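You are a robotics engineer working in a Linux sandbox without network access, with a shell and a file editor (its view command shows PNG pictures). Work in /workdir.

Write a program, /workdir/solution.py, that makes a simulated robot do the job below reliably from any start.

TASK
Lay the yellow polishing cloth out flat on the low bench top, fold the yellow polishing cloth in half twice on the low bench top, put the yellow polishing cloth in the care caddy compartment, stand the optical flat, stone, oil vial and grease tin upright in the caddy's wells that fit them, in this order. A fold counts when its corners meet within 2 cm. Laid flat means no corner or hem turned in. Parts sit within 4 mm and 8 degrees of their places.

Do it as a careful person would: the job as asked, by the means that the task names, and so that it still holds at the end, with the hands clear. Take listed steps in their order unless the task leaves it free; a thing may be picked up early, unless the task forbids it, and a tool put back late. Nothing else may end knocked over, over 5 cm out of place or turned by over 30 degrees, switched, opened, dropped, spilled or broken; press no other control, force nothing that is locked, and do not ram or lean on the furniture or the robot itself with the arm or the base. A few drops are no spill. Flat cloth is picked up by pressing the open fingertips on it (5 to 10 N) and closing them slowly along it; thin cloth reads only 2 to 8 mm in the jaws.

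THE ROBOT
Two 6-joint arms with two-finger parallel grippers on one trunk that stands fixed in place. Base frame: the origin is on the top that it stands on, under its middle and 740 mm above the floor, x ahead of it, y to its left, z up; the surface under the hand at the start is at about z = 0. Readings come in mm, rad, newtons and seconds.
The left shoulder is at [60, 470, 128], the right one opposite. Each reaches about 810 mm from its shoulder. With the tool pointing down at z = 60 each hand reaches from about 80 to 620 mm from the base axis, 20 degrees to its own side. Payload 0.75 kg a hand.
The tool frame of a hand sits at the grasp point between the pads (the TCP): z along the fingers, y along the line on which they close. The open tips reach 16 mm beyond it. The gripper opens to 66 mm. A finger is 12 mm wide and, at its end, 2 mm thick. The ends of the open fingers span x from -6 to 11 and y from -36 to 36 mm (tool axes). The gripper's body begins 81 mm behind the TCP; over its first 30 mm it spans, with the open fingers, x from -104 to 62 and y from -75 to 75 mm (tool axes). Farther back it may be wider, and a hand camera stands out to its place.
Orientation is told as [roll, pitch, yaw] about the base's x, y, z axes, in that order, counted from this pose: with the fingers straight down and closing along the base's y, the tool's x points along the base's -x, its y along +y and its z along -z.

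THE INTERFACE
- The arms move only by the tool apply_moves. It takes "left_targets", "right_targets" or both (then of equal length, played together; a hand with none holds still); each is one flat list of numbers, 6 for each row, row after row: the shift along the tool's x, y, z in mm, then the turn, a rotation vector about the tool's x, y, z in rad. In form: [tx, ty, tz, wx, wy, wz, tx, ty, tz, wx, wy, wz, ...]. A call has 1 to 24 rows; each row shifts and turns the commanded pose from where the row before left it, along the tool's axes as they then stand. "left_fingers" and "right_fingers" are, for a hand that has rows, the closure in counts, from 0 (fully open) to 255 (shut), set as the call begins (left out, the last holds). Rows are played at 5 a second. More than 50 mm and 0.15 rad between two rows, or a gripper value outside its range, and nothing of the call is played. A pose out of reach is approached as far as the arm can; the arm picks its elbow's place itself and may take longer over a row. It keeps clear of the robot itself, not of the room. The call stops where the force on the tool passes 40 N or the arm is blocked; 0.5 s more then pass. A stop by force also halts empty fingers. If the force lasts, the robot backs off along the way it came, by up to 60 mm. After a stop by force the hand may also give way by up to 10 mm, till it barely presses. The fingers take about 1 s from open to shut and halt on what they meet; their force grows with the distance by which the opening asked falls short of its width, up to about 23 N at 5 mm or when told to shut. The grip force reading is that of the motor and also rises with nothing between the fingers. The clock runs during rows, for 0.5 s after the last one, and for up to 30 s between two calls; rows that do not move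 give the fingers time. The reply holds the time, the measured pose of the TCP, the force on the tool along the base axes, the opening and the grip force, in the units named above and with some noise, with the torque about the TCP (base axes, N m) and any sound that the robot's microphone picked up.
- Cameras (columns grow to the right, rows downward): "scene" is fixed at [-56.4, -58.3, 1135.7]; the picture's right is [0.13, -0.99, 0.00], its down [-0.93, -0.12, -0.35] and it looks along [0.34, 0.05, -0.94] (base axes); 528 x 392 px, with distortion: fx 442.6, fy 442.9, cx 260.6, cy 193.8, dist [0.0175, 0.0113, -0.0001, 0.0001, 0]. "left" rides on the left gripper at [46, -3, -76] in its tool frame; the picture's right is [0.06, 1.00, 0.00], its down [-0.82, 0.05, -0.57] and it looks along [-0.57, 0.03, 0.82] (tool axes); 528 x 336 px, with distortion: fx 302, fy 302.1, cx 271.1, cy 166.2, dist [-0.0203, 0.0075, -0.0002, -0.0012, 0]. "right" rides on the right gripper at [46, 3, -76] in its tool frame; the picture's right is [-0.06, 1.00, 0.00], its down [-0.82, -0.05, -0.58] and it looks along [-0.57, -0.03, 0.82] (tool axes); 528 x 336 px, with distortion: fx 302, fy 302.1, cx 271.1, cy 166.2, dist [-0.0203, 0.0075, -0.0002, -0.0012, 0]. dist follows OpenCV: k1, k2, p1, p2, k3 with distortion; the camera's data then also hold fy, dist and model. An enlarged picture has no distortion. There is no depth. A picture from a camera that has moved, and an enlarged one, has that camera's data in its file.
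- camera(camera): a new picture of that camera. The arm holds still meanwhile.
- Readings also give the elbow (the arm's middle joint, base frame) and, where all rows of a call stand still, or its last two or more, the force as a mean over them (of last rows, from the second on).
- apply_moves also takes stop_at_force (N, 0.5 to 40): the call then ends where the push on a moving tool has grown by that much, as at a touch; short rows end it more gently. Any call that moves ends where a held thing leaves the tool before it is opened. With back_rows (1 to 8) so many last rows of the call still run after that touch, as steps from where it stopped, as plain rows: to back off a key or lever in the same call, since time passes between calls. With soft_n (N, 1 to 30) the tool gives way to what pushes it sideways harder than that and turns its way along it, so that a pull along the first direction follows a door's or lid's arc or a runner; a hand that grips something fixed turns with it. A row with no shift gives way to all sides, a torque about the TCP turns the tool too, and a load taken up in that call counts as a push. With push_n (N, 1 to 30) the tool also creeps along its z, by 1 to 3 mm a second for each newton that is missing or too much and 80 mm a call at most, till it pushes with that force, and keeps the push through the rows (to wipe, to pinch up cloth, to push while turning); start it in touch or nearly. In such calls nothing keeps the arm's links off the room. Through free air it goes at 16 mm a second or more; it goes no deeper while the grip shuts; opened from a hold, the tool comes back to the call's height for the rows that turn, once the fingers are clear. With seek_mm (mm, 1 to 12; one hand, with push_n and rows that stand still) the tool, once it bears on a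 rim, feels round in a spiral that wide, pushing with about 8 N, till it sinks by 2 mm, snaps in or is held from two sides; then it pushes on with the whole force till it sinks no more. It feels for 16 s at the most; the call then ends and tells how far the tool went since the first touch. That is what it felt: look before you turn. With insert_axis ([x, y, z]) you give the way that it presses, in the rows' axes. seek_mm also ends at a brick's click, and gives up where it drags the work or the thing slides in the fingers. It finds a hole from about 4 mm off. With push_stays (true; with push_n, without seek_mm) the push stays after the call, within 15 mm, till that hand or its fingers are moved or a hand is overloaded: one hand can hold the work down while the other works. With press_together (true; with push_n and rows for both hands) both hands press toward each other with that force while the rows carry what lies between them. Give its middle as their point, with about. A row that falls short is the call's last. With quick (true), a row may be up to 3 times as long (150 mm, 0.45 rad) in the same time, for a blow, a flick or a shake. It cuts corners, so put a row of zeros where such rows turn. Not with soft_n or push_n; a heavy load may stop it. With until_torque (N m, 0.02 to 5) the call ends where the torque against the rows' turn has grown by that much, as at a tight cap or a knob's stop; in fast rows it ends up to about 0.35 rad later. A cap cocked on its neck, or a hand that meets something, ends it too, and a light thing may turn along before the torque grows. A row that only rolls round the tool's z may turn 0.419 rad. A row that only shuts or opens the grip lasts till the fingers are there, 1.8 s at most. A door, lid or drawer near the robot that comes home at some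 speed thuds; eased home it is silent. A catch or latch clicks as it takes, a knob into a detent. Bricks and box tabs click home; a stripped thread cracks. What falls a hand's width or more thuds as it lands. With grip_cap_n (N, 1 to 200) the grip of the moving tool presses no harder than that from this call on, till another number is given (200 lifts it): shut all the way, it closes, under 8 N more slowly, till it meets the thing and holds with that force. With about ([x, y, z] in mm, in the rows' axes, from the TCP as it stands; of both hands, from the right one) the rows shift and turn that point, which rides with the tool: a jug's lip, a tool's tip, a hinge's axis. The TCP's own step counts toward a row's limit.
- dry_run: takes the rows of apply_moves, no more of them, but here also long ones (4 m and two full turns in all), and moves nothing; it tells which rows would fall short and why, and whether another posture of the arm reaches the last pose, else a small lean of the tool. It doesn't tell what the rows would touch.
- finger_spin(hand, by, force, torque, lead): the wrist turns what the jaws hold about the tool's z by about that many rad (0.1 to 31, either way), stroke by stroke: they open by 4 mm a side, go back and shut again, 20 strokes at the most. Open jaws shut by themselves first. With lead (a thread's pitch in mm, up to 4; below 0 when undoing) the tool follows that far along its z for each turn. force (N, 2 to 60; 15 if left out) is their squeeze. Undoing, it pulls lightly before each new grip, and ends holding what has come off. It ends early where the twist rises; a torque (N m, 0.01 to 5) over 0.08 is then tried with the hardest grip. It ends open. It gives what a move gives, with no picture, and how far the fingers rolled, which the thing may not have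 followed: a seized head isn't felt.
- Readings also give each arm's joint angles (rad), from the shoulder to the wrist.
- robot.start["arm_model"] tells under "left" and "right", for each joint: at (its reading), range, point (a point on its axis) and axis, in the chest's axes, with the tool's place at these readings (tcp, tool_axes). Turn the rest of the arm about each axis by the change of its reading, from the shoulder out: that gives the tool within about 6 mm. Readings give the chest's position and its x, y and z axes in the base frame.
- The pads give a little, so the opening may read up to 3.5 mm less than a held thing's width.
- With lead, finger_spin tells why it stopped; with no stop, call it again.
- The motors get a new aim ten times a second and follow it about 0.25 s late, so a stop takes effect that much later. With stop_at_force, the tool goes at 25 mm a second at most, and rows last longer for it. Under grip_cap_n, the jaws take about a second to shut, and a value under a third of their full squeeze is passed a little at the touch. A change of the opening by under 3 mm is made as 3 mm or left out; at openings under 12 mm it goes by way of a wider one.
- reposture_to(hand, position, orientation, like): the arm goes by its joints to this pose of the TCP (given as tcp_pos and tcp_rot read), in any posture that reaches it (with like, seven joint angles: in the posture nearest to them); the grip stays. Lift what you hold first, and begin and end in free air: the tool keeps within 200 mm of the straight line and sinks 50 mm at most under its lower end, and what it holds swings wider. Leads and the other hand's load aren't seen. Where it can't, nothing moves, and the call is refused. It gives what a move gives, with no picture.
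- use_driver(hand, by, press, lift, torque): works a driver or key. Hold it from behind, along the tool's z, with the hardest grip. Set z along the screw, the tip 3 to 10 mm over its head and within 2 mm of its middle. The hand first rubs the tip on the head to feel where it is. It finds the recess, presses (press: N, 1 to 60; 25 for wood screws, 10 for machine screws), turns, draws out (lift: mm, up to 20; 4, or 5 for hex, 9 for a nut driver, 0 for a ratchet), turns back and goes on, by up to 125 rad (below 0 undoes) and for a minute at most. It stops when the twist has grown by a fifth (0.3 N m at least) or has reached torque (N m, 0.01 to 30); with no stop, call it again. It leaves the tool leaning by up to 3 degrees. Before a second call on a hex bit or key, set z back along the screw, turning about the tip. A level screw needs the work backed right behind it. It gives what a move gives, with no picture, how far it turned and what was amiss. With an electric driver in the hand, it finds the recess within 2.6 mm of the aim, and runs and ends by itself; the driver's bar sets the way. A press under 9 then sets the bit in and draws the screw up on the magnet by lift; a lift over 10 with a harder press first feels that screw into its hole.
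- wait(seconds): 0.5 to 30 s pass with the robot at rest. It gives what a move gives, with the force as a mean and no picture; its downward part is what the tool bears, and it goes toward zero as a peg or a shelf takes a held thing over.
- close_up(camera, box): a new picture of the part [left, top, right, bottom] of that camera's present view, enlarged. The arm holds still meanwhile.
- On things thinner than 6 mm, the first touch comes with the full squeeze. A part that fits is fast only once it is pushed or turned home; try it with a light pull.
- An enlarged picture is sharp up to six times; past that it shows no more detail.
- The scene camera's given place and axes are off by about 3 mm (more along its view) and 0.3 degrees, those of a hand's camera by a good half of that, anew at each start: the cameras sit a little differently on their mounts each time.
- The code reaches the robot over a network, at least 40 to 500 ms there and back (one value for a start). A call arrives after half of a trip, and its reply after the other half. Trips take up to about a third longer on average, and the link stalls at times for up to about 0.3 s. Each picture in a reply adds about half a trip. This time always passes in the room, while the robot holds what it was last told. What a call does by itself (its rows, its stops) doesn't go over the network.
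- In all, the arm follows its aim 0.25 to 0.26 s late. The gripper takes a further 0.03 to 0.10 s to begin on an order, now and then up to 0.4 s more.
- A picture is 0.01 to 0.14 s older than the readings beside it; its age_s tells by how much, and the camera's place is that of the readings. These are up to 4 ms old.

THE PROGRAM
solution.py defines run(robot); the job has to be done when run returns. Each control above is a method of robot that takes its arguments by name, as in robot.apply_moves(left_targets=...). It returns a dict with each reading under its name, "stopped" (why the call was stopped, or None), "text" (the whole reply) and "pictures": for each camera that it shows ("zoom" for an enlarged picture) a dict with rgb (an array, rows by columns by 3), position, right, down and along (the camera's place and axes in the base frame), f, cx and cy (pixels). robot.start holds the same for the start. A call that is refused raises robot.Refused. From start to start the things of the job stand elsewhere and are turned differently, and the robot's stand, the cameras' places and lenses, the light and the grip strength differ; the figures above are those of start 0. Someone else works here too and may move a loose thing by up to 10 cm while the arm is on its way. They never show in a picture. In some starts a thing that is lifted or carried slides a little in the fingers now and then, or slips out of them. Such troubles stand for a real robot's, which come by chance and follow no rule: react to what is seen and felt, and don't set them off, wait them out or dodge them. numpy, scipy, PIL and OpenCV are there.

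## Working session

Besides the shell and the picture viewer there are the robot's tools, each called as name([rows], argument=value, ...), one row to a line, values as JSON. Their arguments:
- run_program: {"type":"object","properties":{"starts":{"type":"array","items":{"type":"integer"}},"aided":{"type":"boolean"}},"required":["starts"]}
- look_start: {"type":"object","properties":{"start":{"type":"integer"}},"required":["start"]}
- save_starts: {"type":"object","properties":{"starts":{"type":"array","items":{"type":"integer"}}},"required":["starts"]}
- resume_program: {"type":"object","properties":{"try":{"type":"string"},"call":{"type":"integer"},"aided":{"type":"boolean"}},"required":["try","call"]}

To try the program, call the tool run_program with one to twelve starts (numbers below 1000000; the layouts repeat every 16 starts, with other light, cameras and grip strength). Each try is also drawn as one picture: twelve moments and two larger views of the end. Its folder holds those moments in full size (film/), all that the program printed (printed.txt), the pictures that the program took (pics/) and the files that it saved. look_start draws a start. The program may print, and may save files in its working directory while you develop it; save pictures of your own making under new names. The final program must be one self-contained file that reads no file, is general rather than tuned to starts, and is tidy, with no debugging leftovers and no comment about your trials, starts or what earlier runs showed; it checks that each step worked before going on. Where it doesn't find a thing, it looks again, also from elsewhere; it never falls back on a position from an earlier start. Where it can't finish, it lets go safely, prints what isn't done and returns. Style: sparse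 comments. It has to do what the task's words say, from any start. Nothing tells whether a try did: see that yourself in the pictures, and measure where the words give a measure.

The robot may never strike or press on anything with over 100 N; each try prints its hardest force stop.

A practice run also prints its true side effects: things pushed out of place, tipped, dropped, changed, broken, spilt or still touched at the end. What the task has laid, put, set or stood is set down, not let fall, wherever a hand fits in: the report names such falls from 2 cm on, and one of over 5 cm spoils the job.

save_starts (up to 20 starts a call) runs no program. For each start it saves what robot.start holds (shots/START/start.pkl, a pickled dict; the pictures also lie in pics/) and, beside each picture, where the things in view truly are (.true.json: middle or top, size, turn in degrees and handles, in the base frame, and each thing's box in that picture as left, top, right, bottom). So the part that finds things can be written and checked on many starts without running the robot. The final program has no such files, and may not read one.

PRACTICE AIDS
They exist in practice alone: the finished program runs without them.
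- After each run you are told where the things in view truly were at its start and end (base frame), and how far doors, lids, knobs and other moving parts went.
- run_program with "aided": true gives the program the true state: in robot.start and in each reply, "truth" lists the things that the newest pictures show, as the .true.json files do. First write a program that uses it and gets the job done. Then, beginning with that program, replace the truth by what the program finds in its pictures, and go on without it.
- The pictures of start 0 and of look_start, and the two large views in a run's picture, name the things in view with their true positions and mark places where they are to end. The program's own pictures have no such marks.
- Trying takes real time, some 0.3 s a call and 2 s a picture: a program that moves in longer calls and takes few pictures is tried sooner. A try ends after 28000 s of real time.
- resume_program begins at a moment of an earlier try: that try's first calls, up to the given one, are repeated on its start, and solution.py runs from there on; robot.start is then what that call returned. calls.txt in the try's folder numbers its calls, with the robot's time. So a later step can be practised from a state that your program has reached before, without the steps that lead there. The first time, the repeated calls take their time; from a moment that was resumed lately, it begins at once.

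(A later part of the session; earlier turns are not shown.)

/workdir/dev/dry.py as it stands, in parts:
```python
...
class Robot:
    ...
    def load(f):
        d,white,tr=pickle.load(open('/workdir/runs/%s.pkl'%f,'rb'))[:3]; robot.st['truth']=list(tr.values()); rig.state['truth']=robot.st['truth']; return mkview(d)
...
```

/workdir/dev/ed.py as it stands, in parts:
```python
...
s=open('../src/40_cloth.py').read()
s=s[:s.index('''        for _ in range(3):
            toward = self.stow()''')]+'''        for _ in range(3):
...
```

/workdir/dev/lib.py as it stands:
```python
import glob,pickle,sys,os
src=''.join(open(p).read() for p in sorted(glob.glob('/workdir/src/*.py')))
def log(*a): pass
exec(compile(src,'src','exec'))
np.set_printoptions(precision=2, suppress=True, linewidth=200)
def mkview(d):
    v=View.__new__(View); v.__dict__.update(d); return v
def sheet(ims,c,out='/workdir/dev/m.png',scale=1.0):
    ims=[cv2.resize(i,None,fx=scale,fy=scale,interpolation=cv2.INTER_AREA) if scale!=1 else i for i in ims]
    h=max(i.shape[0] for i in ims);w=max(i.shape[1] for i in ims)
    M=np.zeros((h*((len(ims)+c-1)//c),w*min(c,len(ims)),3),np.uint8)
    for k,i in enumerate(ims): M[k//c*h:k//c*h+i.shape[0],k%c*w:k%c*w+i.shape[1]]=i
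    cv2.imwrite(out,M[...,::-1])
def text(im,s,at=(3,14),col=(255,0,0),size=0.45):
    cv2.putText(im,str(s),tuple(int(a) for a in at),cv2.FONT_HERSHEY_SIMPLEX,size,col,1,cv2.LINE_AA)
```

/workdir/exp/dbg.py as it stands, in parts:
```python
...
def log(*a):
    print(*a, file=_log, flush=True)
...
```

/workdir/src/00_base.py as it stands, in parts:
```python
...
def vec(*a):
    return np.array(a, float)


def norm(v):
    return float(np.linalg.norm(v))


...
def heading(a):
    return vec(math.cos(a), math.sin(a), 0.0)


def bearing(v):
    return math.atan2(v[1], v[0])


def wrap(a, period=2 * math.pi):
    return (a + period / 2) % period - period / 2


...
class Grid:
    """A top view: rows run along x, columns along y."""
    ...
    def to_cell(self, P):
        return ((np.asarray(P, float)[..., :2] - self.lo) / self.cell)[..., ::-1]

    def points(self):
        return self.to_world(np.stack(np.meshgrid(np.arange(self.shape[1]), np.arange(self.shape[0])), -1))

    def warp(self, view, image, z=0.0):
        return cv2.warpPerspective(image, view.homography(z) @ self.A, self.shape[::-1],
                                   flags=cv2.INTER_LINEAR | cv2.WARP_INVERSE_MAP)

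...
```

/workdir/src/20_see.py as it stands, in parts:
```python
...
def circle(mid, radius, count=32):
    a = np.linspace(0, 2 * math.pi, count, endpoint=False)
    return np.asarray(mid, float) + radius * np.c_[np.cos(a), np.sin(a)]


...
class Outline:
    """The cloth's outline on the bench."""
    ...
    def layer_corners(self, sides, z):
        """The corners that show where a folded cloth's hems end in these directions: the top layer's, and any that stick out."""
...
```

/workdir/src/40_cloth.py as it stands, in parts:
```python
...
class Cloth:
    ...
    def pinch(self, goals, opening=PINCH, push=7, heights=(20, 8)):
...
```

run_program(starts=[16,18,19,20,21,22,23,25,27,28,29,30], aided=true)

```text
start 16: the program ran to its end; ended at 1215 s after 569 calls; force stops 1, the hardest at 40 N; side effects: none; picture: runs/081_start16/film.png
truly, at the start (base frame, mm): yellow polishing cloth middle [420.0, 336.0, 20.0], its own corners [[476.0, 338.0, 1.0], [420.0, 444.0, 16.0], [404.0, 343.0, 84.0], [357.0, 239.0, 1.0]], 24% lying open; low bench top top [230.0, -200.0, 0.0], turned 90.0 degrees; care caddy compartment top [417.0, -125.0, 5.0], turned 161.0 degrees; wooden care caddy middle [405.0, -158.0, 11.0], turned 161.0 degrees; round optical flat middle [302.0, 496.0, 34.0], turned -50.0 degrees; red deburring stone middle [232.0, 338.0, 35.0], turned 44.0 degrees; small oil vial middle [245.0, 252.0, 54.0], turned 174.0 degrees; small grease tin middle [267.0, 402.0, 36.0], turned 88.0 degrees; grey care kit board middle [266.0, 375.0, 9.0], turned 88.0 degrees
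truly, at the end (base frame, mm): yellow polishing cloth middle [434.0, -442.0, 10.0], its own corners [[394.0, -346.0, 14.0], [391.0, -347.0, 9.0], [388.0, -343.0, 8.0], [394.0, -345.0, 6.0]], 25% lying open; low bench top top [230.0, -200.0, 0.0], turned 90.0 degrees; care caddy compartment top [419.0, -442.0, 5.0], turned 159.0 degrees; wooden care caddy middle [407.0, -475.0, 11.0], turned 159.0 degrees; round optical flat middle [302.0, 496.0, 34.0], turned -50.0 degrees; red deburring stone middle [232.0, 338.0, 35.0], turned 44.0 degrees; small oil vial middle [245.0, 252.0, 54.0], turned 174.0 degrees; small grease tin middle [267.0, 402.0, 36.0], turned 88.0 degrees; grey care kit board middle [266.0, 375.0, 9.0], turned 88.0 degrees
Stopped: the caddy is not to be seen
Not done: cloth, flat, stone, vial, tin, caddy back in its place

start 18: the program ran to its end; ended at 779 s after 423 calls; force stops 0; side effects: none; picture: runs/081_start18/film.png
truly, at the start (base frame, mm): yellow polishing cloth middle [489.0, 368.0, 22.0], its own corners [[537.0, 363.0, 1.0], [501.0, 458.0, 1.0], [549.0, 340.0, 11.0], [413.0, 237.0, 1.0]], 22% lying open; low bench top top [230.0, -200.0, 0.0], turned 90.0 degrees; care caddy compartment top [429.0, -220.0, 5.0], turned 142.0 degrees; wooden care caddy middle [408.0, -248.0, 11.0], turned 142.0 degrees; round optical flat middle [235.0, 467.0, 34.0], turned -59.0 degrees; red deburring stone middle [230.0, 386.0, 35.0], turned 106.0 degrees; small oil vial middle [335.0, 214.0, 14.0], turned -165.0 degrees; small grease tin middle [298.0, 402.0, 36.0], turned 79.0 degrees; grey care kit board middle [265.0, 370.0, 9.0], turned 100.0 degrees
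truly, at the end (base frame, mm): yellow polishing cloth middle [434.0, -484.0, 10.0], its own corners [[422.0, -378.0, 6.0], [420.0, -378.0, 7.0], [419.0, -377.0, 10.0], [430.0, -384.0, 11.0]], 26% lying open; low bench top top [230.0, -200.0, 0.0], turned 90.0 degrees; care caddy compartment top [429.0, -485.0, 5.0], turned 143.0 degrees; wooden care caddy middle [408.0, -513.0, 11.0], turned 143.0 degrees; round optical flat middle [235.0, 467.0, 34.0], turned -59.0 degrees; red deburring stone middle [230.0, 386.0, 35.0], turned 106.0 degrees; small oil vial middle [335.0, 214.0, 14.0], turned -165.0 degrees; small grease tin middle [298.0, 402.0, 36.0], turned 79.0 degrees; grey care kit board middle [265.0, 370.0, 9.0], turned 100.0 degrees
Stopped: the caddy is not to be seen
Not done: cloth, flat, stone, vial, tin, caddy back in its place

start 19: the program ran to its end; ended at 1627 s after 778 calls; force stops 0; side effects: none; picture: runs/081_start19/film.png
truly, at the start (base frame, mm): yellow polishing cloth middle [539.0, 371.0, 20.0], its own corners [[598.0, 403.0, 3.0], [514.0, 431.0, 1.0], [492.0, 428.0, 34.0], [562.0, 249.0, 1.0]], 24% lying open; low bench top top [280.0, -200.0, 0.0], turned 90.0 degrees; care caddy compartment top [460.0, -242.0, 5.0], turned 10.0 degrees; wooden care caddy middle [454.0, -208.0, 11.0], turned 10.0 degrees; round optical flat middle [344.0, 466.0, 34.0], turned 7.0 degrees; red deburring stone middle [331.0, 397.0, 35.0], turned 177.0 degrees; small oil vial middle [162.0, 305.0, 14.0], turned 67.0 degrees; small grease tin middle [323.0, 237.0, 18.0], turned -112.0 degrees; grey care kit board middle [288.0, 359.0, 9.0], turned 68.0 degrees
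truly, at the end (base frame, mm): yellow polishing cloth middle [420.0, -491.0, 10.0], its own corners [[323.0, -444.0, 10.0], [325.0, -444.0, 8.0], [330.0, -440.0, 16.0], [327.0, -443.0, 11.0]], 25% lying open; low bench top top [280.0, -200.0, 0.0], turned 90.0 degrees; care caddy compartment top [421.0, -491.0, 5.0], turned 11.0 degrees; wooden care caddy middle [414.0, -456.0, 11.0], turned 11.0 degrees; round optical flat middle [344.0, 466.0, 34.0], turned 7.0 degrees; red deburring stone middle [331.0, 397.0, 35.0], turned 177.0 degrees; small oil vial middle [162.0, 305.0, 14.0], turned 67.0 degrees; small grease tin middle [323.0, 237.0, 18.0], turned -112.0 degrees; grey care kit board middle [288.0, 359.0, 9.0], turned 68.0 degrees
time up

start 20: the program ran to its end; ended at 567 s after 321 calls; force stops 0; side effects: none; picture: runs/081_start20/film.png
truly, at the start (base frame, mm): yellow polishing cloth middle [447.0, 386.0, 19.0], its own corners [[493.0, 380.0, 1.0], [451.0, 470.0, 1.0], [510.0, 340.0, 1.0], [386.0, 249.0, 1.0]], 22% lying open; low bench top top [180.0, -150.0, 0.0], turned 90.0 degrees; care caddy compartment top [344.0, -243.0, 5.0], turned -13.0 degrees; wooden care caddy middle [352.0, -209.0, 11.0], turned -13.0 degrees; round optical flat middle [231.0, 529.0, 22.0], turned -2.0 degrees; red deburring stone middle [124.0, 329.0, 17.0], turned 177.0 degrees; small oil vial middle [206.0, 187.0, 14.0], turned 173.0 degrees; small grease tin middle [226.0, 366.0, 36.0], turned 158.0 degrees; grey care kit board middle [194.0, 357.0, 9.0], turned 81.0 degrees
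truly, at the end (base frame, mm): yellow polishing cloth middle [378.0, -555.0, 11.0], its own corners [[311.0, -465.0, 9.0], [324.0, -468.0, 16.0], [310.0, -475.0, 6.0], [310.0, -476.0, 8.0]], 25% lying open; low bench top top [180.0, -150.0, 0.0], turned 90.0 degrees; care caddy compartment top [372.0, -557.0, 5.0], turned -13.0 degrees; wooden care caddy middle [380.0, -523.0, 11.0], turned -13.0 degrees; round optical flat middle [231.0, 529.0, 22.0], turned -2.0 degrees; red deburring stone middle [124.0, 329.0, 17.0], turned 177.0 degrees; small oil vial middle [206.0, 187.0, 14.0], turned 173.0 degrees; small grease tin middle [226.0, 366.0, 36.0], turned 158.0 degrees; grey care kit board middle [194.0, 357.0, 9.0], turned 81.0 degrees
Stopped: the caddy is not to be seen
Not done: cloth, flat, stone, vial, tin, caddy back in its place

start 21: the program ran to its end; ended at 1171 s after 661 calls; force stops 0; side effects: none; picture: runs/081_start21/film.png
truly, at the start (base frame, mm): yellow polishing cloth middle [487.0, 410.0, 19.0], its own corners [[534.0, 422.0, 1.0], [481.0, 524.0, 1.0], [548.0, 389.0, 8.0], [447.0, 286.0, 1.0]], 21% lying open; low bench top top [230.0, -200.0, 0.0], turned 90.0 degrees; care caddy compartment top [359.0, -232.0, 5.0], turned -152.0 degrees; wooden care caddy middle [375.0, -263.0, 11.0], turned -152.0 degrees; round optical flat middle [297.0, 409.0, 25.0], turned 175.0 degrees; red deburring stone middle [246.0, 251.0, 9.0], turned 9.0 degrees; small oil vial middle [178.0, 306.0, 54.0], turned 43.0 degrees; small grease tin middle [205.0, 390.0, 36.0], turned 99.0 degrees; grey care kit board middle [218.0, 356.0, 9.0], turned 70.0 degrees
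truly, at the end (base frame, mm): yellow polishing cloth middle [373.0, -446.0, 11.0], its own corners [[406.0, -344.0, 7.0], [413.0, -353.0, 7.0], [416.0, -352.0, 26.0], [413.0, -354.0, 22.0]], 25% lying open; low bench top top [230.0, -200.0, 0.0], turned 90.0 degrees; care caddy compartment top [367.0, -439.0, 5.0], turned -152.0 degrees; wooden care caddy middle [383.0, -470.0, 11.0], turned -152.0 degrees; round optical flat middle [297.0, 409.0, 25.0], turned 175.0 degrees; red deburring stone middle [246.0, 251.0, 9.0], turned 9.0 degrees; small oil vial middle [178.0, 306.0, 54.0], turned 43.0 degrees; small grease tin middle [205.0, 390.0, 36.0], turned 99.0 degrees; grey care kit board middle [218.0, 356.0, 9.0], turned 70.0 degrees
Stopped: the caddy is not to be seen
Not done: cloth, flat, stone, vial, tin, caddy back in its place

start 22: the program ran to its end; ended at 450 s after 312 calls; force stops 0; side effects: none; picture: runs/081_start22/film.png
truly, at the start (base frame, mm): yellow polishing cloth middle [459.0, 325.0, 19.0], its own corners [[507.0, 325.0, 1.0], [455.0, 419.0, 1.0], [518.0, 327.0, 14.0], [424.0, 189.0, 1.0]], 21% lying open; care caddy compartment top [388.0, -300.0, 5.0], turned -84.0 degrees; wooden care caddy middle [423.0, -296.0, 11.0], turned -84.0 degrees; round optical flat middle [293.0, 235.0, 34.0], turned 90.0 degrees; red deburring stone middle [229.0, 220.0, 35.0], turned -28.0 degrees; small oil vial middle [217.0, 144.0, 14.0], turned -70.0 degrees; small grease tin middle [269.0, 310.0, 36.0], turned 144.0 degrees; grey care kit board middle [251.0, 276.0, 9.0], turned 110.0 degrees
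truly, at the end (base frame, mm): yellow polishing cloth middle [391.0, -506.0, 10.0], its own corners [[314.0, -436.0, 11.0], [314.0, -436.0, 6.0], [311.0, -436.0, 8.0], [310.0, -436.0, 9.0]], 26% lying open; low bench top top [230.0, -200.0, 0.0], turned 90.0 degrees; care caddy compartment top [373.0, -518.0, 5.0], turned -83.0 degrees; wooden care caddy middle [408.0, -513.0, 11.0], turned -83.0 degrees; round optical flat middle [293.0, 235.0, 34.0], turned 90.0 degrees; red deburring stone middle [229.0, 220.0, 35.0], turned -28.0 degrees; small oil vial middle [217.0, 144.0, 14.0], turned -70.0 degrees; small grease tin middle [269.0, 310.0, 36.0], turned 144.0 degrees
Stopped: the caddy is not to be seen
Not done: cloth, flat, stone, vial, tin, caddy back in its place

start 23: the program ran to its end; ended at 1557 s after 762 calls; force stops 0; side effects: none; picture: runs/081_start23/film.png
truly, at the start (base frame, mm): yellow polishing cloth middle [481.0, 404.0, 17.0], its own corners [[524.0, 398.0, 1.0], [473.0, 495.0, 1.0], [560.0, 425.0, 12.0], [405.0, 276.0, 1.0]], 22% lying open; low bench top top [230.0, -150.0, 0.0], turned 90.0 degrees; care caddy compartment top [348.0, -211.0, 5.0], turned -69.0 degrees; wooden care caddy middle [381.0, -198.0, 11.0], turned -69.0 degrees; round optical flat middle [273.0, 523.0, 34.0], turned 160.0 degrees; red deburring stone middle [248.0, 340.0, 29.0], turned 69.0 degrees; small oil vial middle [398.0, 316.0, 14.0], turned -96.0 degrees; small grease tin middle [389.0, 512.0, 18.0], turned 95.0 degrees; grey care kit board middle [304.0, 427.0, 9.0], turned 89.0 degrees
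truly, at the end (base frame, mm): yellow polishing cloth middle [294.0, 48.0, 5.0], its own corners [[366.0, 117.0, 4.0], [368.0, 115.0, 9.0], [355.0, 141.0, 4.0], [370.0, 120.0, 12.0]], 27% lying open; low bench top top [230.0, -150.0, 0.0], turned 90.0 degrees; care caddy compartment top [348.0, -440.0, 5.0], turned -67.0 degrees; wooden care caddy middle [380.0, -426.0, 11.0], turned -67.0 degrees; round optical flat middle [273.0, 523.0, 34.0], turned 160.0 degrees; red deburring stone middle [248.0, 340.0, 29.0], turned 69.0 degrees; small oil vial middle [398.0, 316.0, 14.0], turned -96.0 degrees; small grease tin middle [389.0, 512.0, 18.0], turned 95.0 degrees; grey care kit board middle [304.0, 427.0, 9.0], turned 89.0 degrees
time up

start 25: the program ran to its end; ended at 1515 s after 819 calls; force stops 0; side effects: none; picture: runs/081_start25/film.png
truly, at the start (base frame, mm): yellow polishing cloth middle [509.0, 318.0, 18.0], its own corners [[553.0, 319.0, 1.0], [501.0, 398.0, 1.0], [573.0, 329.0, 5.0], [446.0, 218.0, 1.0]], 22% lying open; low bench top top [230.0, -200.0, 0.0], turned 90.0 degrees; care caddy compartment top [442.0, -281.0, 5.0], turned -8.0 degrees; wooden care caddy middle [447.0, -246.0, 11.0], turned -8.0 degrees; round optical flat middle [258.0, 430.0, 34.0], turned 174.0 degrees; red deburring stone middle [308.0, 295.0, 9.0], turned 164.0 degrees; small oil vial middle [202.0, 218.0, 54.0], turned 142.0 degrees; small grease tin middle [173.0, 361.0, 18.0], turned -105.0 degrees; grey care kit board middle [241.0, 320.0, 9.0], turned 74.0 degrees
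truly, at the end (base frame, mm): yellow polishing cloth middle [383.0, -35.0, 13.0], its own corners [[398.0, -33.0, 1.0], [220.0, -22.0, 2.0], [377.0, 10.0, 14.0], [458.0, -35.0, 6.0]], 35% lying open; low bench top top [230.0, -200.0, 0.0], turned 90.0 degrees; care caddy compartment top [402.0, -516.0, 5.0], turned -8.0 degrees; wooden care caddy middle [407.0, -481.0, 11.0], turned -8.0 degrees; round optical flat middle [258.0, 430.0, 34.0], turned 174.0 degrees; red deburring stone middle [308.0, 295.0, 9.0], turned 164.0 degrees; small oil vial middle [202.0, 218.0, 54.0], turned 142.0 degrees; small grease tin middle [173.0, 361.0, 18.0], turned -105.0 degrees
time up

start 27: the program ran to its end; ended at 1341 s after 660 calls; force stops 0; side effects: none; picture: runs/081_start27/film.png
truly, at the start (base frame, mm): yellow polishing cloth middle [522.0, 449.0, 20.0], its own corners [[570.0, 465.0, 1.0], [501.0, 567.0, 1.0], [591.0, 446.0, 1.0], [498.0, 327.0, 1.0]], 21% lying open; low bench top top [230.0, -150.0, 0.0], turned 90.0 degrees; care caddy compartment top [347.0, -239.0, 5.0], turned -73.0 degrees; wooden care caddy middle [380.0, -229.0, 11.0], turned -73.0 degrees; round optical flat middle [204.0, 520.0, 22.0], turned -155.0 degrees; red deburring stone middle [326.0, 322.0, 9.0], turned 34.0 degrees; small oil vial middle [229.0, 326.0, 54.0], turned 146.0 degrees; small grease tin middle [256.0, 382.0, 36.0], turned 87.0 degrees; grey care kit board middle [255.0, 354.0, 9.0], turned 87.0 degrees
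truly, at the end (base frame, mm): yellow polishing cloth middle [341.0, -237.0, 10.0], its own corners [[381.0, -138.0, 11.0], [382.0, -138.0, 9.0], [386.0, -142.0, 12.0], [382.0, -139.0, 12.0]], 26% lying open; low bench top top [230.0, -150.0, 0.0], turned 90.0 degrees; care caddy compartment top [344.0, -236.0, 5.0], turned -74.0 degrees; wooden care caddy middle [378.0, -226.0, 11.0], turned -74.0 degrees; round optical flat middle [461.0, -113.0, 21.0], turned -131.0 degrees; red deburring stone middle [480.0, -173.0, 22.0], turned -74.0 degrees; small oil vial middle [493.0, -224.0, 41.0], turned 72.0 degrees; small grease tin middle [509.0, -279.0, 23.0], turned -46.0 degrees; grey care kit board middle [255.0, 354.0, 9.0], turned 87.0 degrees
Done.

start 28: the program ran to its end; ended at 1556 s after 753 calls; force stops 0; side effects: none; picture: runs/081_start28/film.png
truly, at the start (base frame, mm): yellow polishing cloth middle [537.0, 314.0, 21.0], its own corners [[583.0, 315.0, 1.0], [539.0, 408.0, 1.0], [586.0, 314.0, 78.0], [463.0, 174.0, 1.0]], 22% lying open; low bench top top [280.0, -200.0, 0.0], turned 90.0 degrees; care caddy compartment top [452.0, -345.0, 5.0], turned 11.0 degrees; wooden care caddy middle [445.0, -310.0, 11.0], turned 11.0 degrees; round optical flat middle [390.0, 338.0, 22.0], turned -69.0 degrees; red deburring stone middle [284.0, 301.0, 35.0], turned 160.0 degrees; small oil vial middle [398.0, 271.0, 14.0], turned -76.0 degrees; small grease tin middle [293.0, 377.0, 36.0], turned 104.0 degrees; grey care kit board middle [300.0, 350.0, 9.0], turned 104.0 degrees
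truly, at the end (base frame, mm): yellow polishing cloth middle [399.0, -67.0, 5.0], its own corners [[542.0, -170.0, 14.0], [512.0, 61.0, 5.0], [223.0, 63.0, 1.0], [319.0, -214.0, 1.0]], 79% lying open; low bench top top [280.0, -200.0, 0.0], turned 90.0 degrees; care caddy compartment top [415.0, -489.0, 5.0], turned 11.0 degrees; wooden care caddy middle [408.0, -455.0, 11.0], turned 11.0 degrees; round optical flat middle [390.0, 338.0, 22.0], turned -69.0 degrees; red deburring stone middle [284.0, 301.0, 35.0], turned 160.0 degrees; small oil vial middle [398.0, 271.0, 14.0], turned -76.0 degrees; small grease tin middle [293.0, 377.0, 36.0], turned 104.0 degrees
time up

start 29: the program ran to its end; ended at 1520 s after 690 calls; force stops 0; side effects: none; picture: runs/081_start29/film.png
truly, at the start (base frame, mm): yellow polishing cloth middle [487.0, 368.0, 18.0], its own corners [[530.0, 388.0, 1.0], [440.0, 444.0, 1.0], [528.0, 427.0, 6.0], [465.0, 230.0, 1.0]], 22% lying open; low bench top top [230.0, -200.0, 0.0], turned 90.0 degrees; care caddy compartment top [374.0, -143.0, 5.0], turned -127.0 degrees; wooden care caddy middle [402.0, -163.0, 11.0], turned -127.0 degrees; round optical flat middle [306.0, 417.0, 22.0], turned 101.0 degrees; red deburring stone middle [194.0, 228.0, 9.0], turned 41.0 degrees; small oil vial middle [338.0, 328.0, 14.0], turned -78.0 degrees; small grease tin middle [213.0, 377.0, 36.0], turned 155.0 degrees; grey care kit board middle [253.0, 295.0, 9.0], turned 101.0 degrees
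truly, at the end (base frame, mm): yellow polishing cloth middle [331.0, -45.0, 4.0], its own corners [[418.0, -193.0, 1.0], [400.0, 115.0, 5.0], [187.0, 114.0, 4.0], [211.0, -195.0, 2.0]], 75% lying open; low bench top top [230.0, -200.0, 0.0], turned 90.0 degrees; care caddy compartment top [372.0, -502.0, 5.0], turned -126.0 degrees; wooden care caddy middle [400.0, -523.0, 11.0], turned -126.0 degrees; round optical flat middle [306.0, 417.0, 22.0], turned 101.0 degrees; red deburring stone middle [194.0, 228.0, 9.0], turned 41.0 degrees; small oil vial middle [338.0, 328.0, 14.0], turned -78.0 degrees; small grease tin middle [213.0, 377.0, 36.0], turned 155.0 degrees
time up

start 30: the program ran to its end; ended at 860 s after 521 calls; force stops 0; side effects: none; picture: runs/081_start30/film.png
truly, at the start (base frame, mm): yellow polishing cloth middle [510.0, 432.0, 19.0], its own corners [[554.0, 440.0, 1.0], [471.0, 528.0, 1.0], [573.0, 478.0, 1.0], [492.0, 295.0, 1.0]], 21% lying open; care caddy compartment top [348.0, -220.0, 5.0], turned -33.0 degrees; wooden care caddy middle [367.0, -190.0, 11.0], turned -33.0 degrees; round optical flat middle [320.0, 498.0, 22.0], turned 98.0 degrees; red deburring stone middle [282.0, 308.0, 35.0], turned -95.0 degrees; small oil vial middle [341.0, 416.0, 14.0], turned 97.0 degrees; small grease tin middle [218.0, 475.0, 36.0], turned -42.0 degrees; grey care kit board middle [252.0, 386.0, 9.0], turned 99.0 degrees
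truly, at the end (base frame, mm): yellow polishing cloth middle [348.0, -223.0, 10.0], its own corners [[322.0, -118.0, 6.0], [322.0, -115.0, 8.0], [319.0, -119.0, 12.0], [333.0, -125.0, 11.0]], 26% lying open; low bench top top [230.0, -200.0, 0.0], turned 90.0 degrees; care caddy compartment top [351.0, -222.0, 5.0], turned -35.0 degrees; wooden care caddy middle [370.0, -194.0, 11.0], turned -35.0 degrees; round optical flat middle [366.0, -54.0, 21.0], turned -23.0 degrees; red deburring stone middle [416.0, -90.0, 22.0], turned 145.0 degrees; small oil vial middle [461.0, -119.0, 41.0], turned -72.0 degrees; small grease tin middle [507.0, -153.0, 23.0], turned -167.0 degrees; grey care kit board middle [252.0, 386.0, 9.0], turned 99.0 degrees
Done.
```

```bash
cd /workdir; cat > dev/steps.sh <<'EOF'
#!/bin/bash
for d in $(ls -d /workdir/runs/$1_start* | sort -V); do echo -n "${d##*start}: "; cat $d/log.txt | awk '/^c[0-9][0-9] area/{printf "%.2f ", $3/97969} /^ pair.*True/{printf "S "} /^ lift/{printf "L"} /caught/{printf "c%s ", $2} /hand over/{printf "H "} /pinch.* 0\.0\)/{printf "p0 "} /STOP/{printf "STOP "} /^ smooth/{printf "sm "} /^ comb/{printf "comb%s ", $2} /^ turn over/{printf "TURN%s ", $3} /tauten/{printf "t "} /^ FOLD /{printf "FOLD "} /^ STRIP/{printf "s%s ", $4} /^ FOLDED/{printf "[%s/%s] ", $4, $6} /^ STOWED/{printf "{%s/%s t=%s} ", $4, $6, $NF} /inside/{printf "in%d ", $2} /^DONE/{printf "%s@%d ", $2, $4} /^FAILED/{printf "F "}'; echo; done
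EOF
dev/steps.sh 081 | sed 's/\(F \)\+/F /g'; grep -H -E "^ (FOLD|STRIP|FOLDED|STOWED)|^   left" runs/081_*/log.txt | sed 's/runs.081_start//; s/.log.txt//' | cut -c1-150
```

```text
16: STOP 0.24 Lc1.5 H c6.3 0.39 Lc7.2 H c1.8 0.51 S 0.75 S 0.96 sm 0.99 t 1.00 FOLD s2.6 [19.3/18.8] 0.26 Lc0.0 c2.4 H c0.6 c1.8 0.45 S 0.59 S 0.98 t 0.98 FOLD s1.6 [11.3/12.2] {8.7/6.7 t=1139.6} F 
18: 0.22 Lc4.3 H c1.6 0.48 S 0.75 S 0.95 sm 0.97 S 0.98 comb1 0.98 TURN1 0.62 0.62 S 1.00 t 1.01 FOLD s2.9 [15.3/15.5] {14.0/13.0 t=724.6} F 
19: 0.24 Lc1.9 0.49 S STOP 0.22 Lc9.2 H c1.9 0.50 S 0.94 sm 0.98 t 0.98 comb0 0.98 S 0.98 sm 0.98 comb1 0.99 t 0.97 FOLD s4.7 [21.6/20.0] 0.26 S 0.29 S 0.20 Lc2.0 H c0.3 c1.7 0.55 S 0.95 sm 0.98 comb0 0.98 t 0.99 FOLD s4.3 [17.2/18.7] {23.1/23.3 t=1269.8} 0.24 Lc3.2 H c2.4 H c1.9 0.50 S 0.98 t 0.97 FOLD s3.2 [10.4/11.0] {3.8/8.1 t=1624.1} in17 cloth@1624 
20: 0.22 Lc9.5 H c2.2 H c3.1 0.48 S 0.88 sm 0.98 t 1.00 FOLD s2.5 [11.6/16.6] {13.7/16.1 t=502.2} F 
21: 0.20 Lc0.0 c1.3 H c1.8 0.44 S 0.39 S 0.72 S 0.95 sm 0.98 comb3 0.98 TURN3 0.59 0.59 S 0.97 comb2 0.99 t 0.99 FOLD s3.3 [18.7/17.5] 0.26 Lc2.9 H c2.2 0.38 Lc1.6 H c1.8 0.54 S 0.96 sm 0.97 comb1 0.97 t 0.98 FOLD s2.9 [15.8/15.0] {16.9/12.8 t=1125.3} F 
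22: 0.19 Lc2.0 H c1.8 0.53 S 0.87 sm 0.96 t 0.98 FOLD s3.4 [7.3/7.2] {4.2/4.0 t=407.0} F 
23: 0.23 Lc1.9 H c1.9 0.42 S 0.60 S 0.96 sm 0.97 comb2 0.97 TURN2 0.60 0.61 S 1.00 t 1.00 FOLD s1.4 [21.6/23.3] 0.26 S 0.21 Lc1.9 0.46 S 0.50 S 0.93 sm 0.99 t 0.98 FOLD s9.1 [20.2/19.7] 0.26 S 0.47 S 0.50 S 0.53 S 0.96 S p0 0.96 comb1 0.97 TURN1 0.59 0.60 S 0.99 comb3 1.00 t 0.99 FOLD s10.4 [26.6/29.1] 0.27 
25: 0.21 Lc1.7 H c1.4 0.38 S p0 0.38 Lp0 0.38 Lc1.9 0.39 Lc1.8 H c1.6 0.46 S 0.60 S p0 0.58 S 0.35 S 0.35 S 0.35 S 0.96 sm 0.98 comb2 0.98 t 1.00 FOLD s33.5 0.49 S 0.48 S 0.96 sm 0.97 comb3 0.97 t 0.99 FOLD s9.8 [18.3/19.2] 0.25 S 0.23 Lc0.0 c1.9 H c1.7 0.58 S 0.92 S 0.99 t 1.00 FOLD s17.4 [17.1/19.8] 0.25 S STOP 0.34 
27: 0.20 Lc7.8 H c0.0 c1.8 0.50 S 0.88 sm 0.89 comb0 0.90 S 0.90 sm 0.90 comb0 0.90 S 0.98 sm 0.99 t 0.99 FOLD s3.6 [3.8/9.2] {9.5/5.8 t=781.0} in16 cloth@781 flat@972 stone@1083 vial@1193 tin@1306 
28: 0.21 Lc1.4 H c1.7 0.54 S STOP 0.54 S 0.89 S 1.00 t 1.00 FOLD s2.2 [19.2/17.5] 0.25 Lc1.0 H 0.33 S 0.88 S 0.93 sm 0.97 t 0.97 FOLD s3.1 [29.7/44.9] 0.27 Lc1.7 H c1.7 0.48 S 0.83 S 0.93 S 0.98 sm 0.99 comb0 0.99 t 0.99 FOLD s1.9 [20.0/36.0] 0.26 L0.26 Lc2.4 H c1.7 H c1.4 0.43 S 0.44 S 0.78 
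29: 0.21 Lc2.0 H c5.5 0.51 S 0.86 S 0.87 S 1.00 t 1.01 FOLD s3.5 [13.0/16.1] 0.26 Lc2.0 H c1.6 0.38 Lc2.0 H c1.6 0.51 S 0.86 S p0 0.98 comb1 0.98 t 0.99 FOLD s2.5 [18.0/18.4] 0.27 Lc7.0 H c4.3 H c2.3 0.36 Lc2.0 H c1.6 0.42 Lc1.6 H c1.6 0.54 S 0.56 S 0.74 
30: 0.21 Lc1.9 H c1.9 0.52 S 0.89 S 0.97 sm 0.99 t 0.98 FOLD s4.1 [12.5/14.6] {15.7/15.8 t=461.1} in18 cloth@461 flat@554 stone@641 vial@734 tin@835 
16: FOLD flat e 2.5 z [7. 8. 1. 4.] call 273
16:   left L2-L1 (2,4,10) L3-L4 (9,3,0) L1 (372,112,1) L4 (365,-203,1) (201,718,232) (235,-188,10)
16: STRIP 1 est 2.6 corner [143.2  14.2]
16: FOLDED 1 est 19.3 true 18.8 rel L4: (-11,9,-5) (-10,15,-3) (-8,17,-1) [164. 164.] call 304 t 666.8
16: FOLD flat e 12.5 z [2. 1. 1. 4.] call 455
16:   left L2-L1 (8,10,1) L3-L4 (7,6,1) L1 (369,104,1) L4 (362,-208,1) (201,719,232) (234,-188,12)
16: STRIP 2 est 1.6 corner [145.1  15.9]
16: FOLDED 2 est 11.3 true 12.2 rel L4: (-11,-1,-7) (-4,9,-5) (-7,3,-4) [162. 163.] call 486 t 1084.3
16: STOWED 2 est 8.7 true 6.7 rel L4: (1,0,-8) (1,7,-6) (-2,2,-5) [159. 163.] call 511 t 1139.6
18: FOLD flat e 1.5 z [1. 1. 1. 3.] call 307
18:   left L2-L1 (1,1,2) L3-L4 (7,1,2) L1 (378,113,2) L4 (372,-204,1) (201,718,234) (235,-187,15)
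18: STRIP 1 est 2.9 corner [142.5  15.1]
18: FOLDED 1 est 15.3 true 15.5 rel L4: (-8,9,-4) (-7,11,-2) (-4,15,0) [164. 164.] call 338 t 675.5
18: STOWED 1 est 14.0 true 13.0 rel L4: (-1,10,-5) (-2,11,-4) (-2,13,-1) [160. 162.] call 363 t 724.6
19: FOLD flat e 14.3 z [ 1.  7. 15.  5.] call 330
19:   left L2-L1 (5,4,4) L3-L4 (-5,6,18) L1 (375,113,4) L4 (371,-201,1) (202,719,233) (235,-186,16)
19: STRIP 1 est 4.7 corner [143.   16.3]
19: FOLDED 1 est 21.6 true 20.0 rel L4: (-15,11,-6) (-12,16,-2) (-3,0,-9) [166. 163.] call 362 t 735.9
19: FOLD flat e 2.3 z [1. 9. 1. 1.] call 551
19:   left L2-L1 (3,4,9) L3-L4 (12,1,0) L1 (372,115,1) L4 (368,-199,7) (201,720,233) (235,-188,16)
19: STRIP 2 est 4.3 corner [141.5  17. ]
19: FOLDED 2 est 17.2 true 18.7 rel L4: (-8,12,-3) (-5,18,2) (-3,18,4) [161. 163.] call 582 t 1216.9
19: STOWED 2 est 23.1 true 23.3 rel L4: (-7,22,-5) (-5,22,2) (-3,23,4) [164. 161.] call 606 t 1269.8
19: FOLD flat e 18.2 z [ 1.  3. 17.  1.] call 719
19:   left L2-L1 (7,5,4) L3-L4 (0,10,18) L1 (372,116,5) L4 (372,-200,1) (201,719,232) (235,-185,11)
19: STRIP 3 est 3.2 corner [140.9  21.3]
19: FOLDED 3 est 10.4 true 11.0 rel L4: (-11,1,-7) (-6,8,-4) (-4,0,-5) [162. 163.] call 751 t 1569.7
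19: STOWED 3 est 3.8 true 8.1 rel L4: (-3,6,-8) (-2,8,-6) (-2,4,-5) [161. 162.] call 776 t 1624.1
20: FOLD flat e 2.9 z [1. 2. 1. 7.] call 206
20:   left L2-L1 (4,1,2) L3-L4 (7,1,3) L1 (377,111,1) L4 (372,-206,1) (202,718,229) (237,-188,13)
20: STRIP 1 est 2.5 corner [144.1  15.5]
20: FOLDED 1 est 11.6 true 16.6 rel L4: (-14,9,-10) (-12,11,-8) (-1,13,-7) [169. 164.] call 237 t 451.6
20: STOWED 1 est 13.7 true 16.1 rel L4: (-9,13,-10) (-10,13,-8) (1,13,-7) [166. 161.] call 261 t 502.2
21: FOLD flat e 6.2 z [ 1. 12.  2.  7.] call 342
21:   left L2-L1 (6,0,9) L3-L4 (9,8,5) L1 (377,108,4) L4 (365,-209,1) (201,719,232) (234,-188,18)
21: STRIP 1 est 3.3 corner [142.4  12.2]
21: FOLDED 1 est 18.7 true 17.5 rel L4: (-14,10,-10) (-9,15,-3) (-7,15,1) [163. 164.] call 373 t 677.2
21: FOLD flat e 16.2 z [1. 5. 1. 2.] call 548
21:   left L2-L1 (3,11,3) L3-L4 (-2,16,2) L1 (377,108,3) L4 (366,-207,1) (201,718,230) (235,-188,17)
21: STRIP 2 est 2.9 corner [139.5  16. ]
21: FOLDED 2 est 15.8 true 15.0 rel L4: (-12,-3,-16) (-12,9,-14) (-6,-1,-4) [161. 166.] call 579 t 1080.0
21: STOWED 2 est 16.9 true 12.8 rel L4: (-3,0,-19) (-6,11,-19) (-4,-1,-4) [164. 167.] call 603 t 1125.3
22: FOLD flat e 9.0 z [2. 1. 1. 1.] call 197
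22:   left L2-L1 (5,5,1) L3-L4 (5,3,0) L1 (373,79,1) L4 (369,-235,3) (200,718,231) (236,-217,12)
22: STRIP 1 est 3.4 corner [145.1  14.6]
22: FOLDED 1 est 7.3 true 7.2 rel L4: (-6,-4,-4) (-3,1,-2) (-2,1,-1) [161. 160.] call 229 t 365.9
22: STOWED 1 est 4.2 true 4.0 rel L4: (0,0,-5) (0,3,-3) (0,4,-2) [162. 163.] call 252 t 407.0
23: FOLD flat e 5.1 z [5. 7. 2. 3.] call 289
23:   left L2-L1 (6,3,8) L3-L4 (3,4,2) L1 (368,114,1) L4 (366,-203,1) (201,719,232) (236,-189,16)
23: STRIP 1 est 1.4 corner [143.6  15.1]
23: FOLDED 1 est 21.6 true 23.3 rel L4: (-20,12,-6) (-14,16,-3) (-8,3,-2) [170. 162.] call 320 t 601.2
23: FOLD flat e 9.5 z [8. 1. 1. 1.] call 462
23:   left L2-L1 (-1,7,0) L3-L4 (11,10,-1) L1 (371,113,1) L4 (364,-202,4) (203,719,235) (236,-184,19)
23: STRIP 2 est 9.1 corner [139.5  16.8]
23: FOLDED 2 est 20.2 true 19.7 rel L4: (-13,-2,-4) (-17,10,-4) (-5,-1,0) [161. 170.] call 493 t 978.3
23: FOLD flat e 7.9 z [1. 7. 2. 7.] call 726
23:   left L2-L1 (5,-8,7) L3-L4 (-11,-6,5) L1 (369,113,8) L4 (363,-202,2) (202,717,230) (235,-188,15)
23: STRIP 3 est 10.4 corner [143.9   5.4]
23: FOLDED 3 est 26.6 true 29.1 rel L4: (-4,-3,-8) (-2,-5,-3) (-15,21,-8) [162. 172.] call 758 t 1554.3
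25: FOLD flat e -11.5 z [2. 1. 1. 4.] call 437
25:   left L2-L1 (15,-14,0) L3-L4 (1,-6,0) L1 (357,118,1) L4 (361,-199,1) (202,717,230) (237,-188,15)
25: STRIP 1 est 33.5 corner [146.6  10.6]
25: FOLD flat e 2.7 z [9. 1. 1. 7.] call 563
25:   left L2-L1 (6,-2,3) L3-L4 (8,-1,1) L1 (368,116,1) L4 (368,-199,1) (201,718,230) (236,-187,12)
25: STRIP 2 est 9.8 corner [146.9  15.8]
25: FOLDED 2 est 18.3 true 19.2 rel L4: (-8,2,-7) (-4,5,-7) (-3,19,-3) [163. 165.] call 594 t 1074.9
25: FOLD flat e -1.4 z [4. 1. 1. 1.] call 758
25:   left L2-L1 (6,-3,0) L3-L4 (8,-1,0) L1 (368,112,2) L4 (368,-203,1) (201,717,230) (235,-190,11)
25: STRIP 3 est 17.4 corner [148.7  11.9]
25: FOLDED 3 est 17.1 true 19.8 rel L4: (-13,15,-11) (-7,12,-11) (-4,17,1) [162. 162.] call 789 t 1454.0
27: FOLD flat e 15.0 z [ 5.  6. 17.  1.] call 311
27:   left L2-L1 (6,3,3) L3-L4 (-5,10,17) L1 (366,114,7) L4 (367,-202,1) (202,719,236) (236,-188,15)
27: STRIP 1 est 3.6 corner [143.2  14.6]
27: FOLDED 1 est 3.8 true 9.2 rel L4: (-9,-2,-4) (-6,3,-2) (-4,0,-2) [161. 162.] call 343 t 728.4
27: STOWED 1 est 9.5 true 5.8 rel L4: (-2,4,-3) (-3,5,-1) (-3,3,0) [161. 158.] call 367 t 781.0
28: FOLD flat e 4.5 z [1. 1. 1. 1.] call 206
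28:   left L2-L1 (7,6,2) L3-L4 (8,3,0) L1 (370,110,1) L4 (369,-206,1) (200,717,231) (238,-190,15)
28: STRIP 1 est 2.2 corner [142.   15.9]
28: FOLDED 1 est 19.2 true 17.5 rel L4: (-11,-3,-2) (-5,4,0) (-15,9,3) [163. 160.] call 237 t 464.7
28: FOLD flat e 10.0 z [2. 1. 3. 2.] call 374
28:   left L2-L1 (3,12,1) L3-L4 (5,8,3) L1 (374,94,1) L4 (355,-220,1) (202,718,236) (235,-185,10)
28: STRIP 2 est 3.1 corner [142.1  13.2]
28: FOLDED 2 est 29.7 true 44.9 rel L4: (12,-34,-7) (13,-22,-7) (-12,4,-7) [167. 174.] call 405 t 817.1
28: FOLD flat e -7.6 z [1. 3. 1. 9.] call 583
28:   left L2-L1 (7,-2,2) L3-L4 (14,-17,0) L1 (371,107,1) L4 (349,-192,1) (201,717,230) (237,-189,13)
28: STRIP 3 est 1.9 corner [142.7   5.8]
28: FOLDED 3 est 20.0 true 36.0 rel L4: (-2,17,-11) (3,19,-9) (1,36,-6) [164. 170.] call 614 t 1265.8
29: FOLD flat e 6.4 z [ 1.  1. 11.  1.] call 214
29:   left L2-L1 (4,4,2) L3-L4 (3,7,10) L1 (377,106,1) L4 (370,-212,1) (200,719,231) (236,-188,17)
29: STRIP 1 est 3.5 corner [145.   14.6]
29: FOLDED 1 est 13.0 true 16.1 rel L4: (-9,-11,-3) (-7,-6,-2) (-11,5,1) [163. 161.] call 245 t 529.4
29: FOLD flat e 9.0 z [1. 1. 1. 1.] call 431
29:   left L2-L1 (6,2,2) L3-L4 (7,4,0) L1 (376,107,4) L4 (372,-210,5) (200,718,230) (236,-188,11)
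29: STRIP 2 est 2.5 corner [145.5  15.3]
29: FOLDED 2 est 18.0 true 18.4 rel L4: (-15,10,-4) (-12,14,-3) (-5,15,-2) [168. 164.] call 462 t 1009.2
30: FOLD flat e 7.4 z [1. 1. 1. 1.] call 210
30:   left L2-L1 (5,5,2) L3-L4 (10,3,1) L1 (377,114,1) L4 (365,-202,1) (201,718,231) (237,-186,16)
30: STRIP 1 est 4.1 corner [147.8  15.5]
30: FOLDED 1 est 12.5 true 14.6 rel L4: (-4,6,-5) (1,12,-3) (-4,14,2) [158. 165.] call 241 t 415.1
30: STOWED 1 est 15.7 true 15.8 rel L4: (1,13,-5) (2,14,-3) (-3,16,1) [165. 163.] call 266 t 461.1
```

```bash
cd /workdir; grep -B6 -A6 STOP runs/081_start16/log.txt | cut -c1-250; cd dev; cat > v8.py <<'EOF'
from lib import *
dia=lambda C:max(norm((a-b)[:2]) for a in C for b in C)
ims=[]
for nm in sys.argv[2:]:
    s,n=nm.split('.')
    d=pickle.load(open('../runs/%s_start%s/%s.pkl'%(sys.argv[1],s,n),'rb')); v=mkview(d[0]); z={'s':3,'f':4,'g':9}[n[0]]; o=Outline(v,z)
    C=np.array(d[2]['cloth']['own_corners']) if d[2] else None
    first=0
    if n[0]!='s':
        _, size, angle = cv2.minAreaRect(o.points.astype(np.float32)); first=bearing(C.mean(0)[:2]-vec(*d[2]['cloth']['centre'][:2]))-math.pi/4
        first+=wrap(math.radians(angle)-first,math.pi/2)
    K=o.layer_corners([heading(first + a)[:2] for a in (0, math.pi / 2)],z+1.0)
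    g=Grid(o.mid-115,o.mid+115,0.7); im=g.warp(v,v.rgb,z).astype(np.float32)
    y=(im[...,0]+im[...,1]); m=np.median(y[130:200,130:200])
    im=np.clip((y/m-0.6)/0.6,0,1)*255; im=np.dstack([im]*3).astype(np.uint8)
    for j,p in enumerate(K): cv2.circle(im,tuple(g.to_cell(p).round().astype(int).tolist()),3,(255,0,0) if j else (0,160,0),1)
    im=im[::-1,::-1].copy(); text(im,nm+' true %.0f est %.0f'%(dia(C),dia(K))); ims.append(im); print(nm,C.astype(int).tolist(),K.round().astype(int).tolist())
sheet(ims,4)
EOF
python3 v8.py 081 28.f1 28.f2 28.f3 29.f1 25.s1 25.s3 25.f3 23.f3 20.f1 21.g2 19.g2 27.f1
```

```text
caddy [ 406.1 -160.8] 160.4 0.83 0.999
tow right [-86.6 142.7  28. ] [-0.4 -0.2] 0.9404761904761905
  grip 14.4 14.699999999999989 [ 0.8 -0.4  0.7]
  towed None [-0.9 10.7  0.9] [-4.4  4.5  6.7] 14.4
caddy [ 385.7 -404.2] 69.1 0.5 0.9978
tow right [-111.7  -49.5   28. ] [-0.2  0.9] 0.67
    STOP 77 stopped in row 1 (right hand): the force on the tool passed its limit at 40 N (the readings are from after the stop); the commanded pose is now the measured one [66.0, 2.7]
  grip 2.7 6.599999999999994 [ 1.9 -0.6  7.6]
  towed None [2.7 9.7 7.6] [-4.8  6.  15.3] 2.4
caddy [ 387.5 -431.6] 69.3 0.5 0.9982
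c00 [[476, 338, 1], [420, 444, 16], [404, 343, 84], [357, 239, 1]] sides [120.8 122.8 141.1 154.8] 0.24 top 84.0
c00 area 23892 t 142.3 call 87
   quad [112.7 236.2 128.8 227.6] [20.9 37.7 32.3 35.8] [207.7 156.5]
28.f1 [[356, 132, 3], [345, 129, 1], [351, 136, 3], [341, 141, 6]] [[356, 134], [356, 131], [355, 132], [340, 142]]
28.f2 [[371, 112, 1], [370, 100, 1], [358, 134, 8], [346, 138, 1]] [[359, 136], [372, 110], [371, 111], [357, 135], [356, 136]]
28.f3 [[359, 120, 1], [361, 103, 12], [362, 139, 6], [364, 122, 3]] [[365, 120], [362, 138], [361, 139], [360, 140]]
29.f1 [[372, 121, 2], [368, 132, 5], [379, 127, 4], [370, 116, 1]] [[376, 135], [376, 128], [375, 129], [364, 134]]
25.s1 [[362, -205, 1], [361, -199, 1], [357, 118, 1], [372, 104, 1]] [[382, 109], [381, 94], [359, 116], [356, 117]]
25.s3 [[376, -204, 1], [368, -203, 1], [368, 112, 2], [374, 109, 2]] [[382, 112], [382, 99], [369, 111]]
25.f3 [[369, 128, 13], [373, 111, 12], [360, 126, 1], [366, 123, 1]] [[377, 113], [376, 128], [374, 130]]
23.f3 [[366, 117, 4], [368, 115, 9], [355, 141, 4], [370, 120, 12]] [[374, 118], [373, 117], [356, 136], [355, 137]]
20.f1 [[379, 128, 4], [380, 115, 11], [366, 124, 1], [368, 126, 3]] [[376, 118], [375, 129], [374, 130]]
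21.g2 [[406, -344, 7], [413, -353, 7], [416, -352, 26], [413, -354, 22]] [[412, -356], [414, -358], [402, -347], [401, -347]]
19.g2 [[329, -436, 6], [329, -434, 13], [328, -432, 15], [350, -426, 11]] [[343, -432], [323, -438], [322, -440], [322, -441]]
27.f1 [[362, 131, 4], [359, 126, 2], [368, 128, 6], [364, 128, 4]] [[373, 126], [372, 122], [371, 123], [369, 125]]
```

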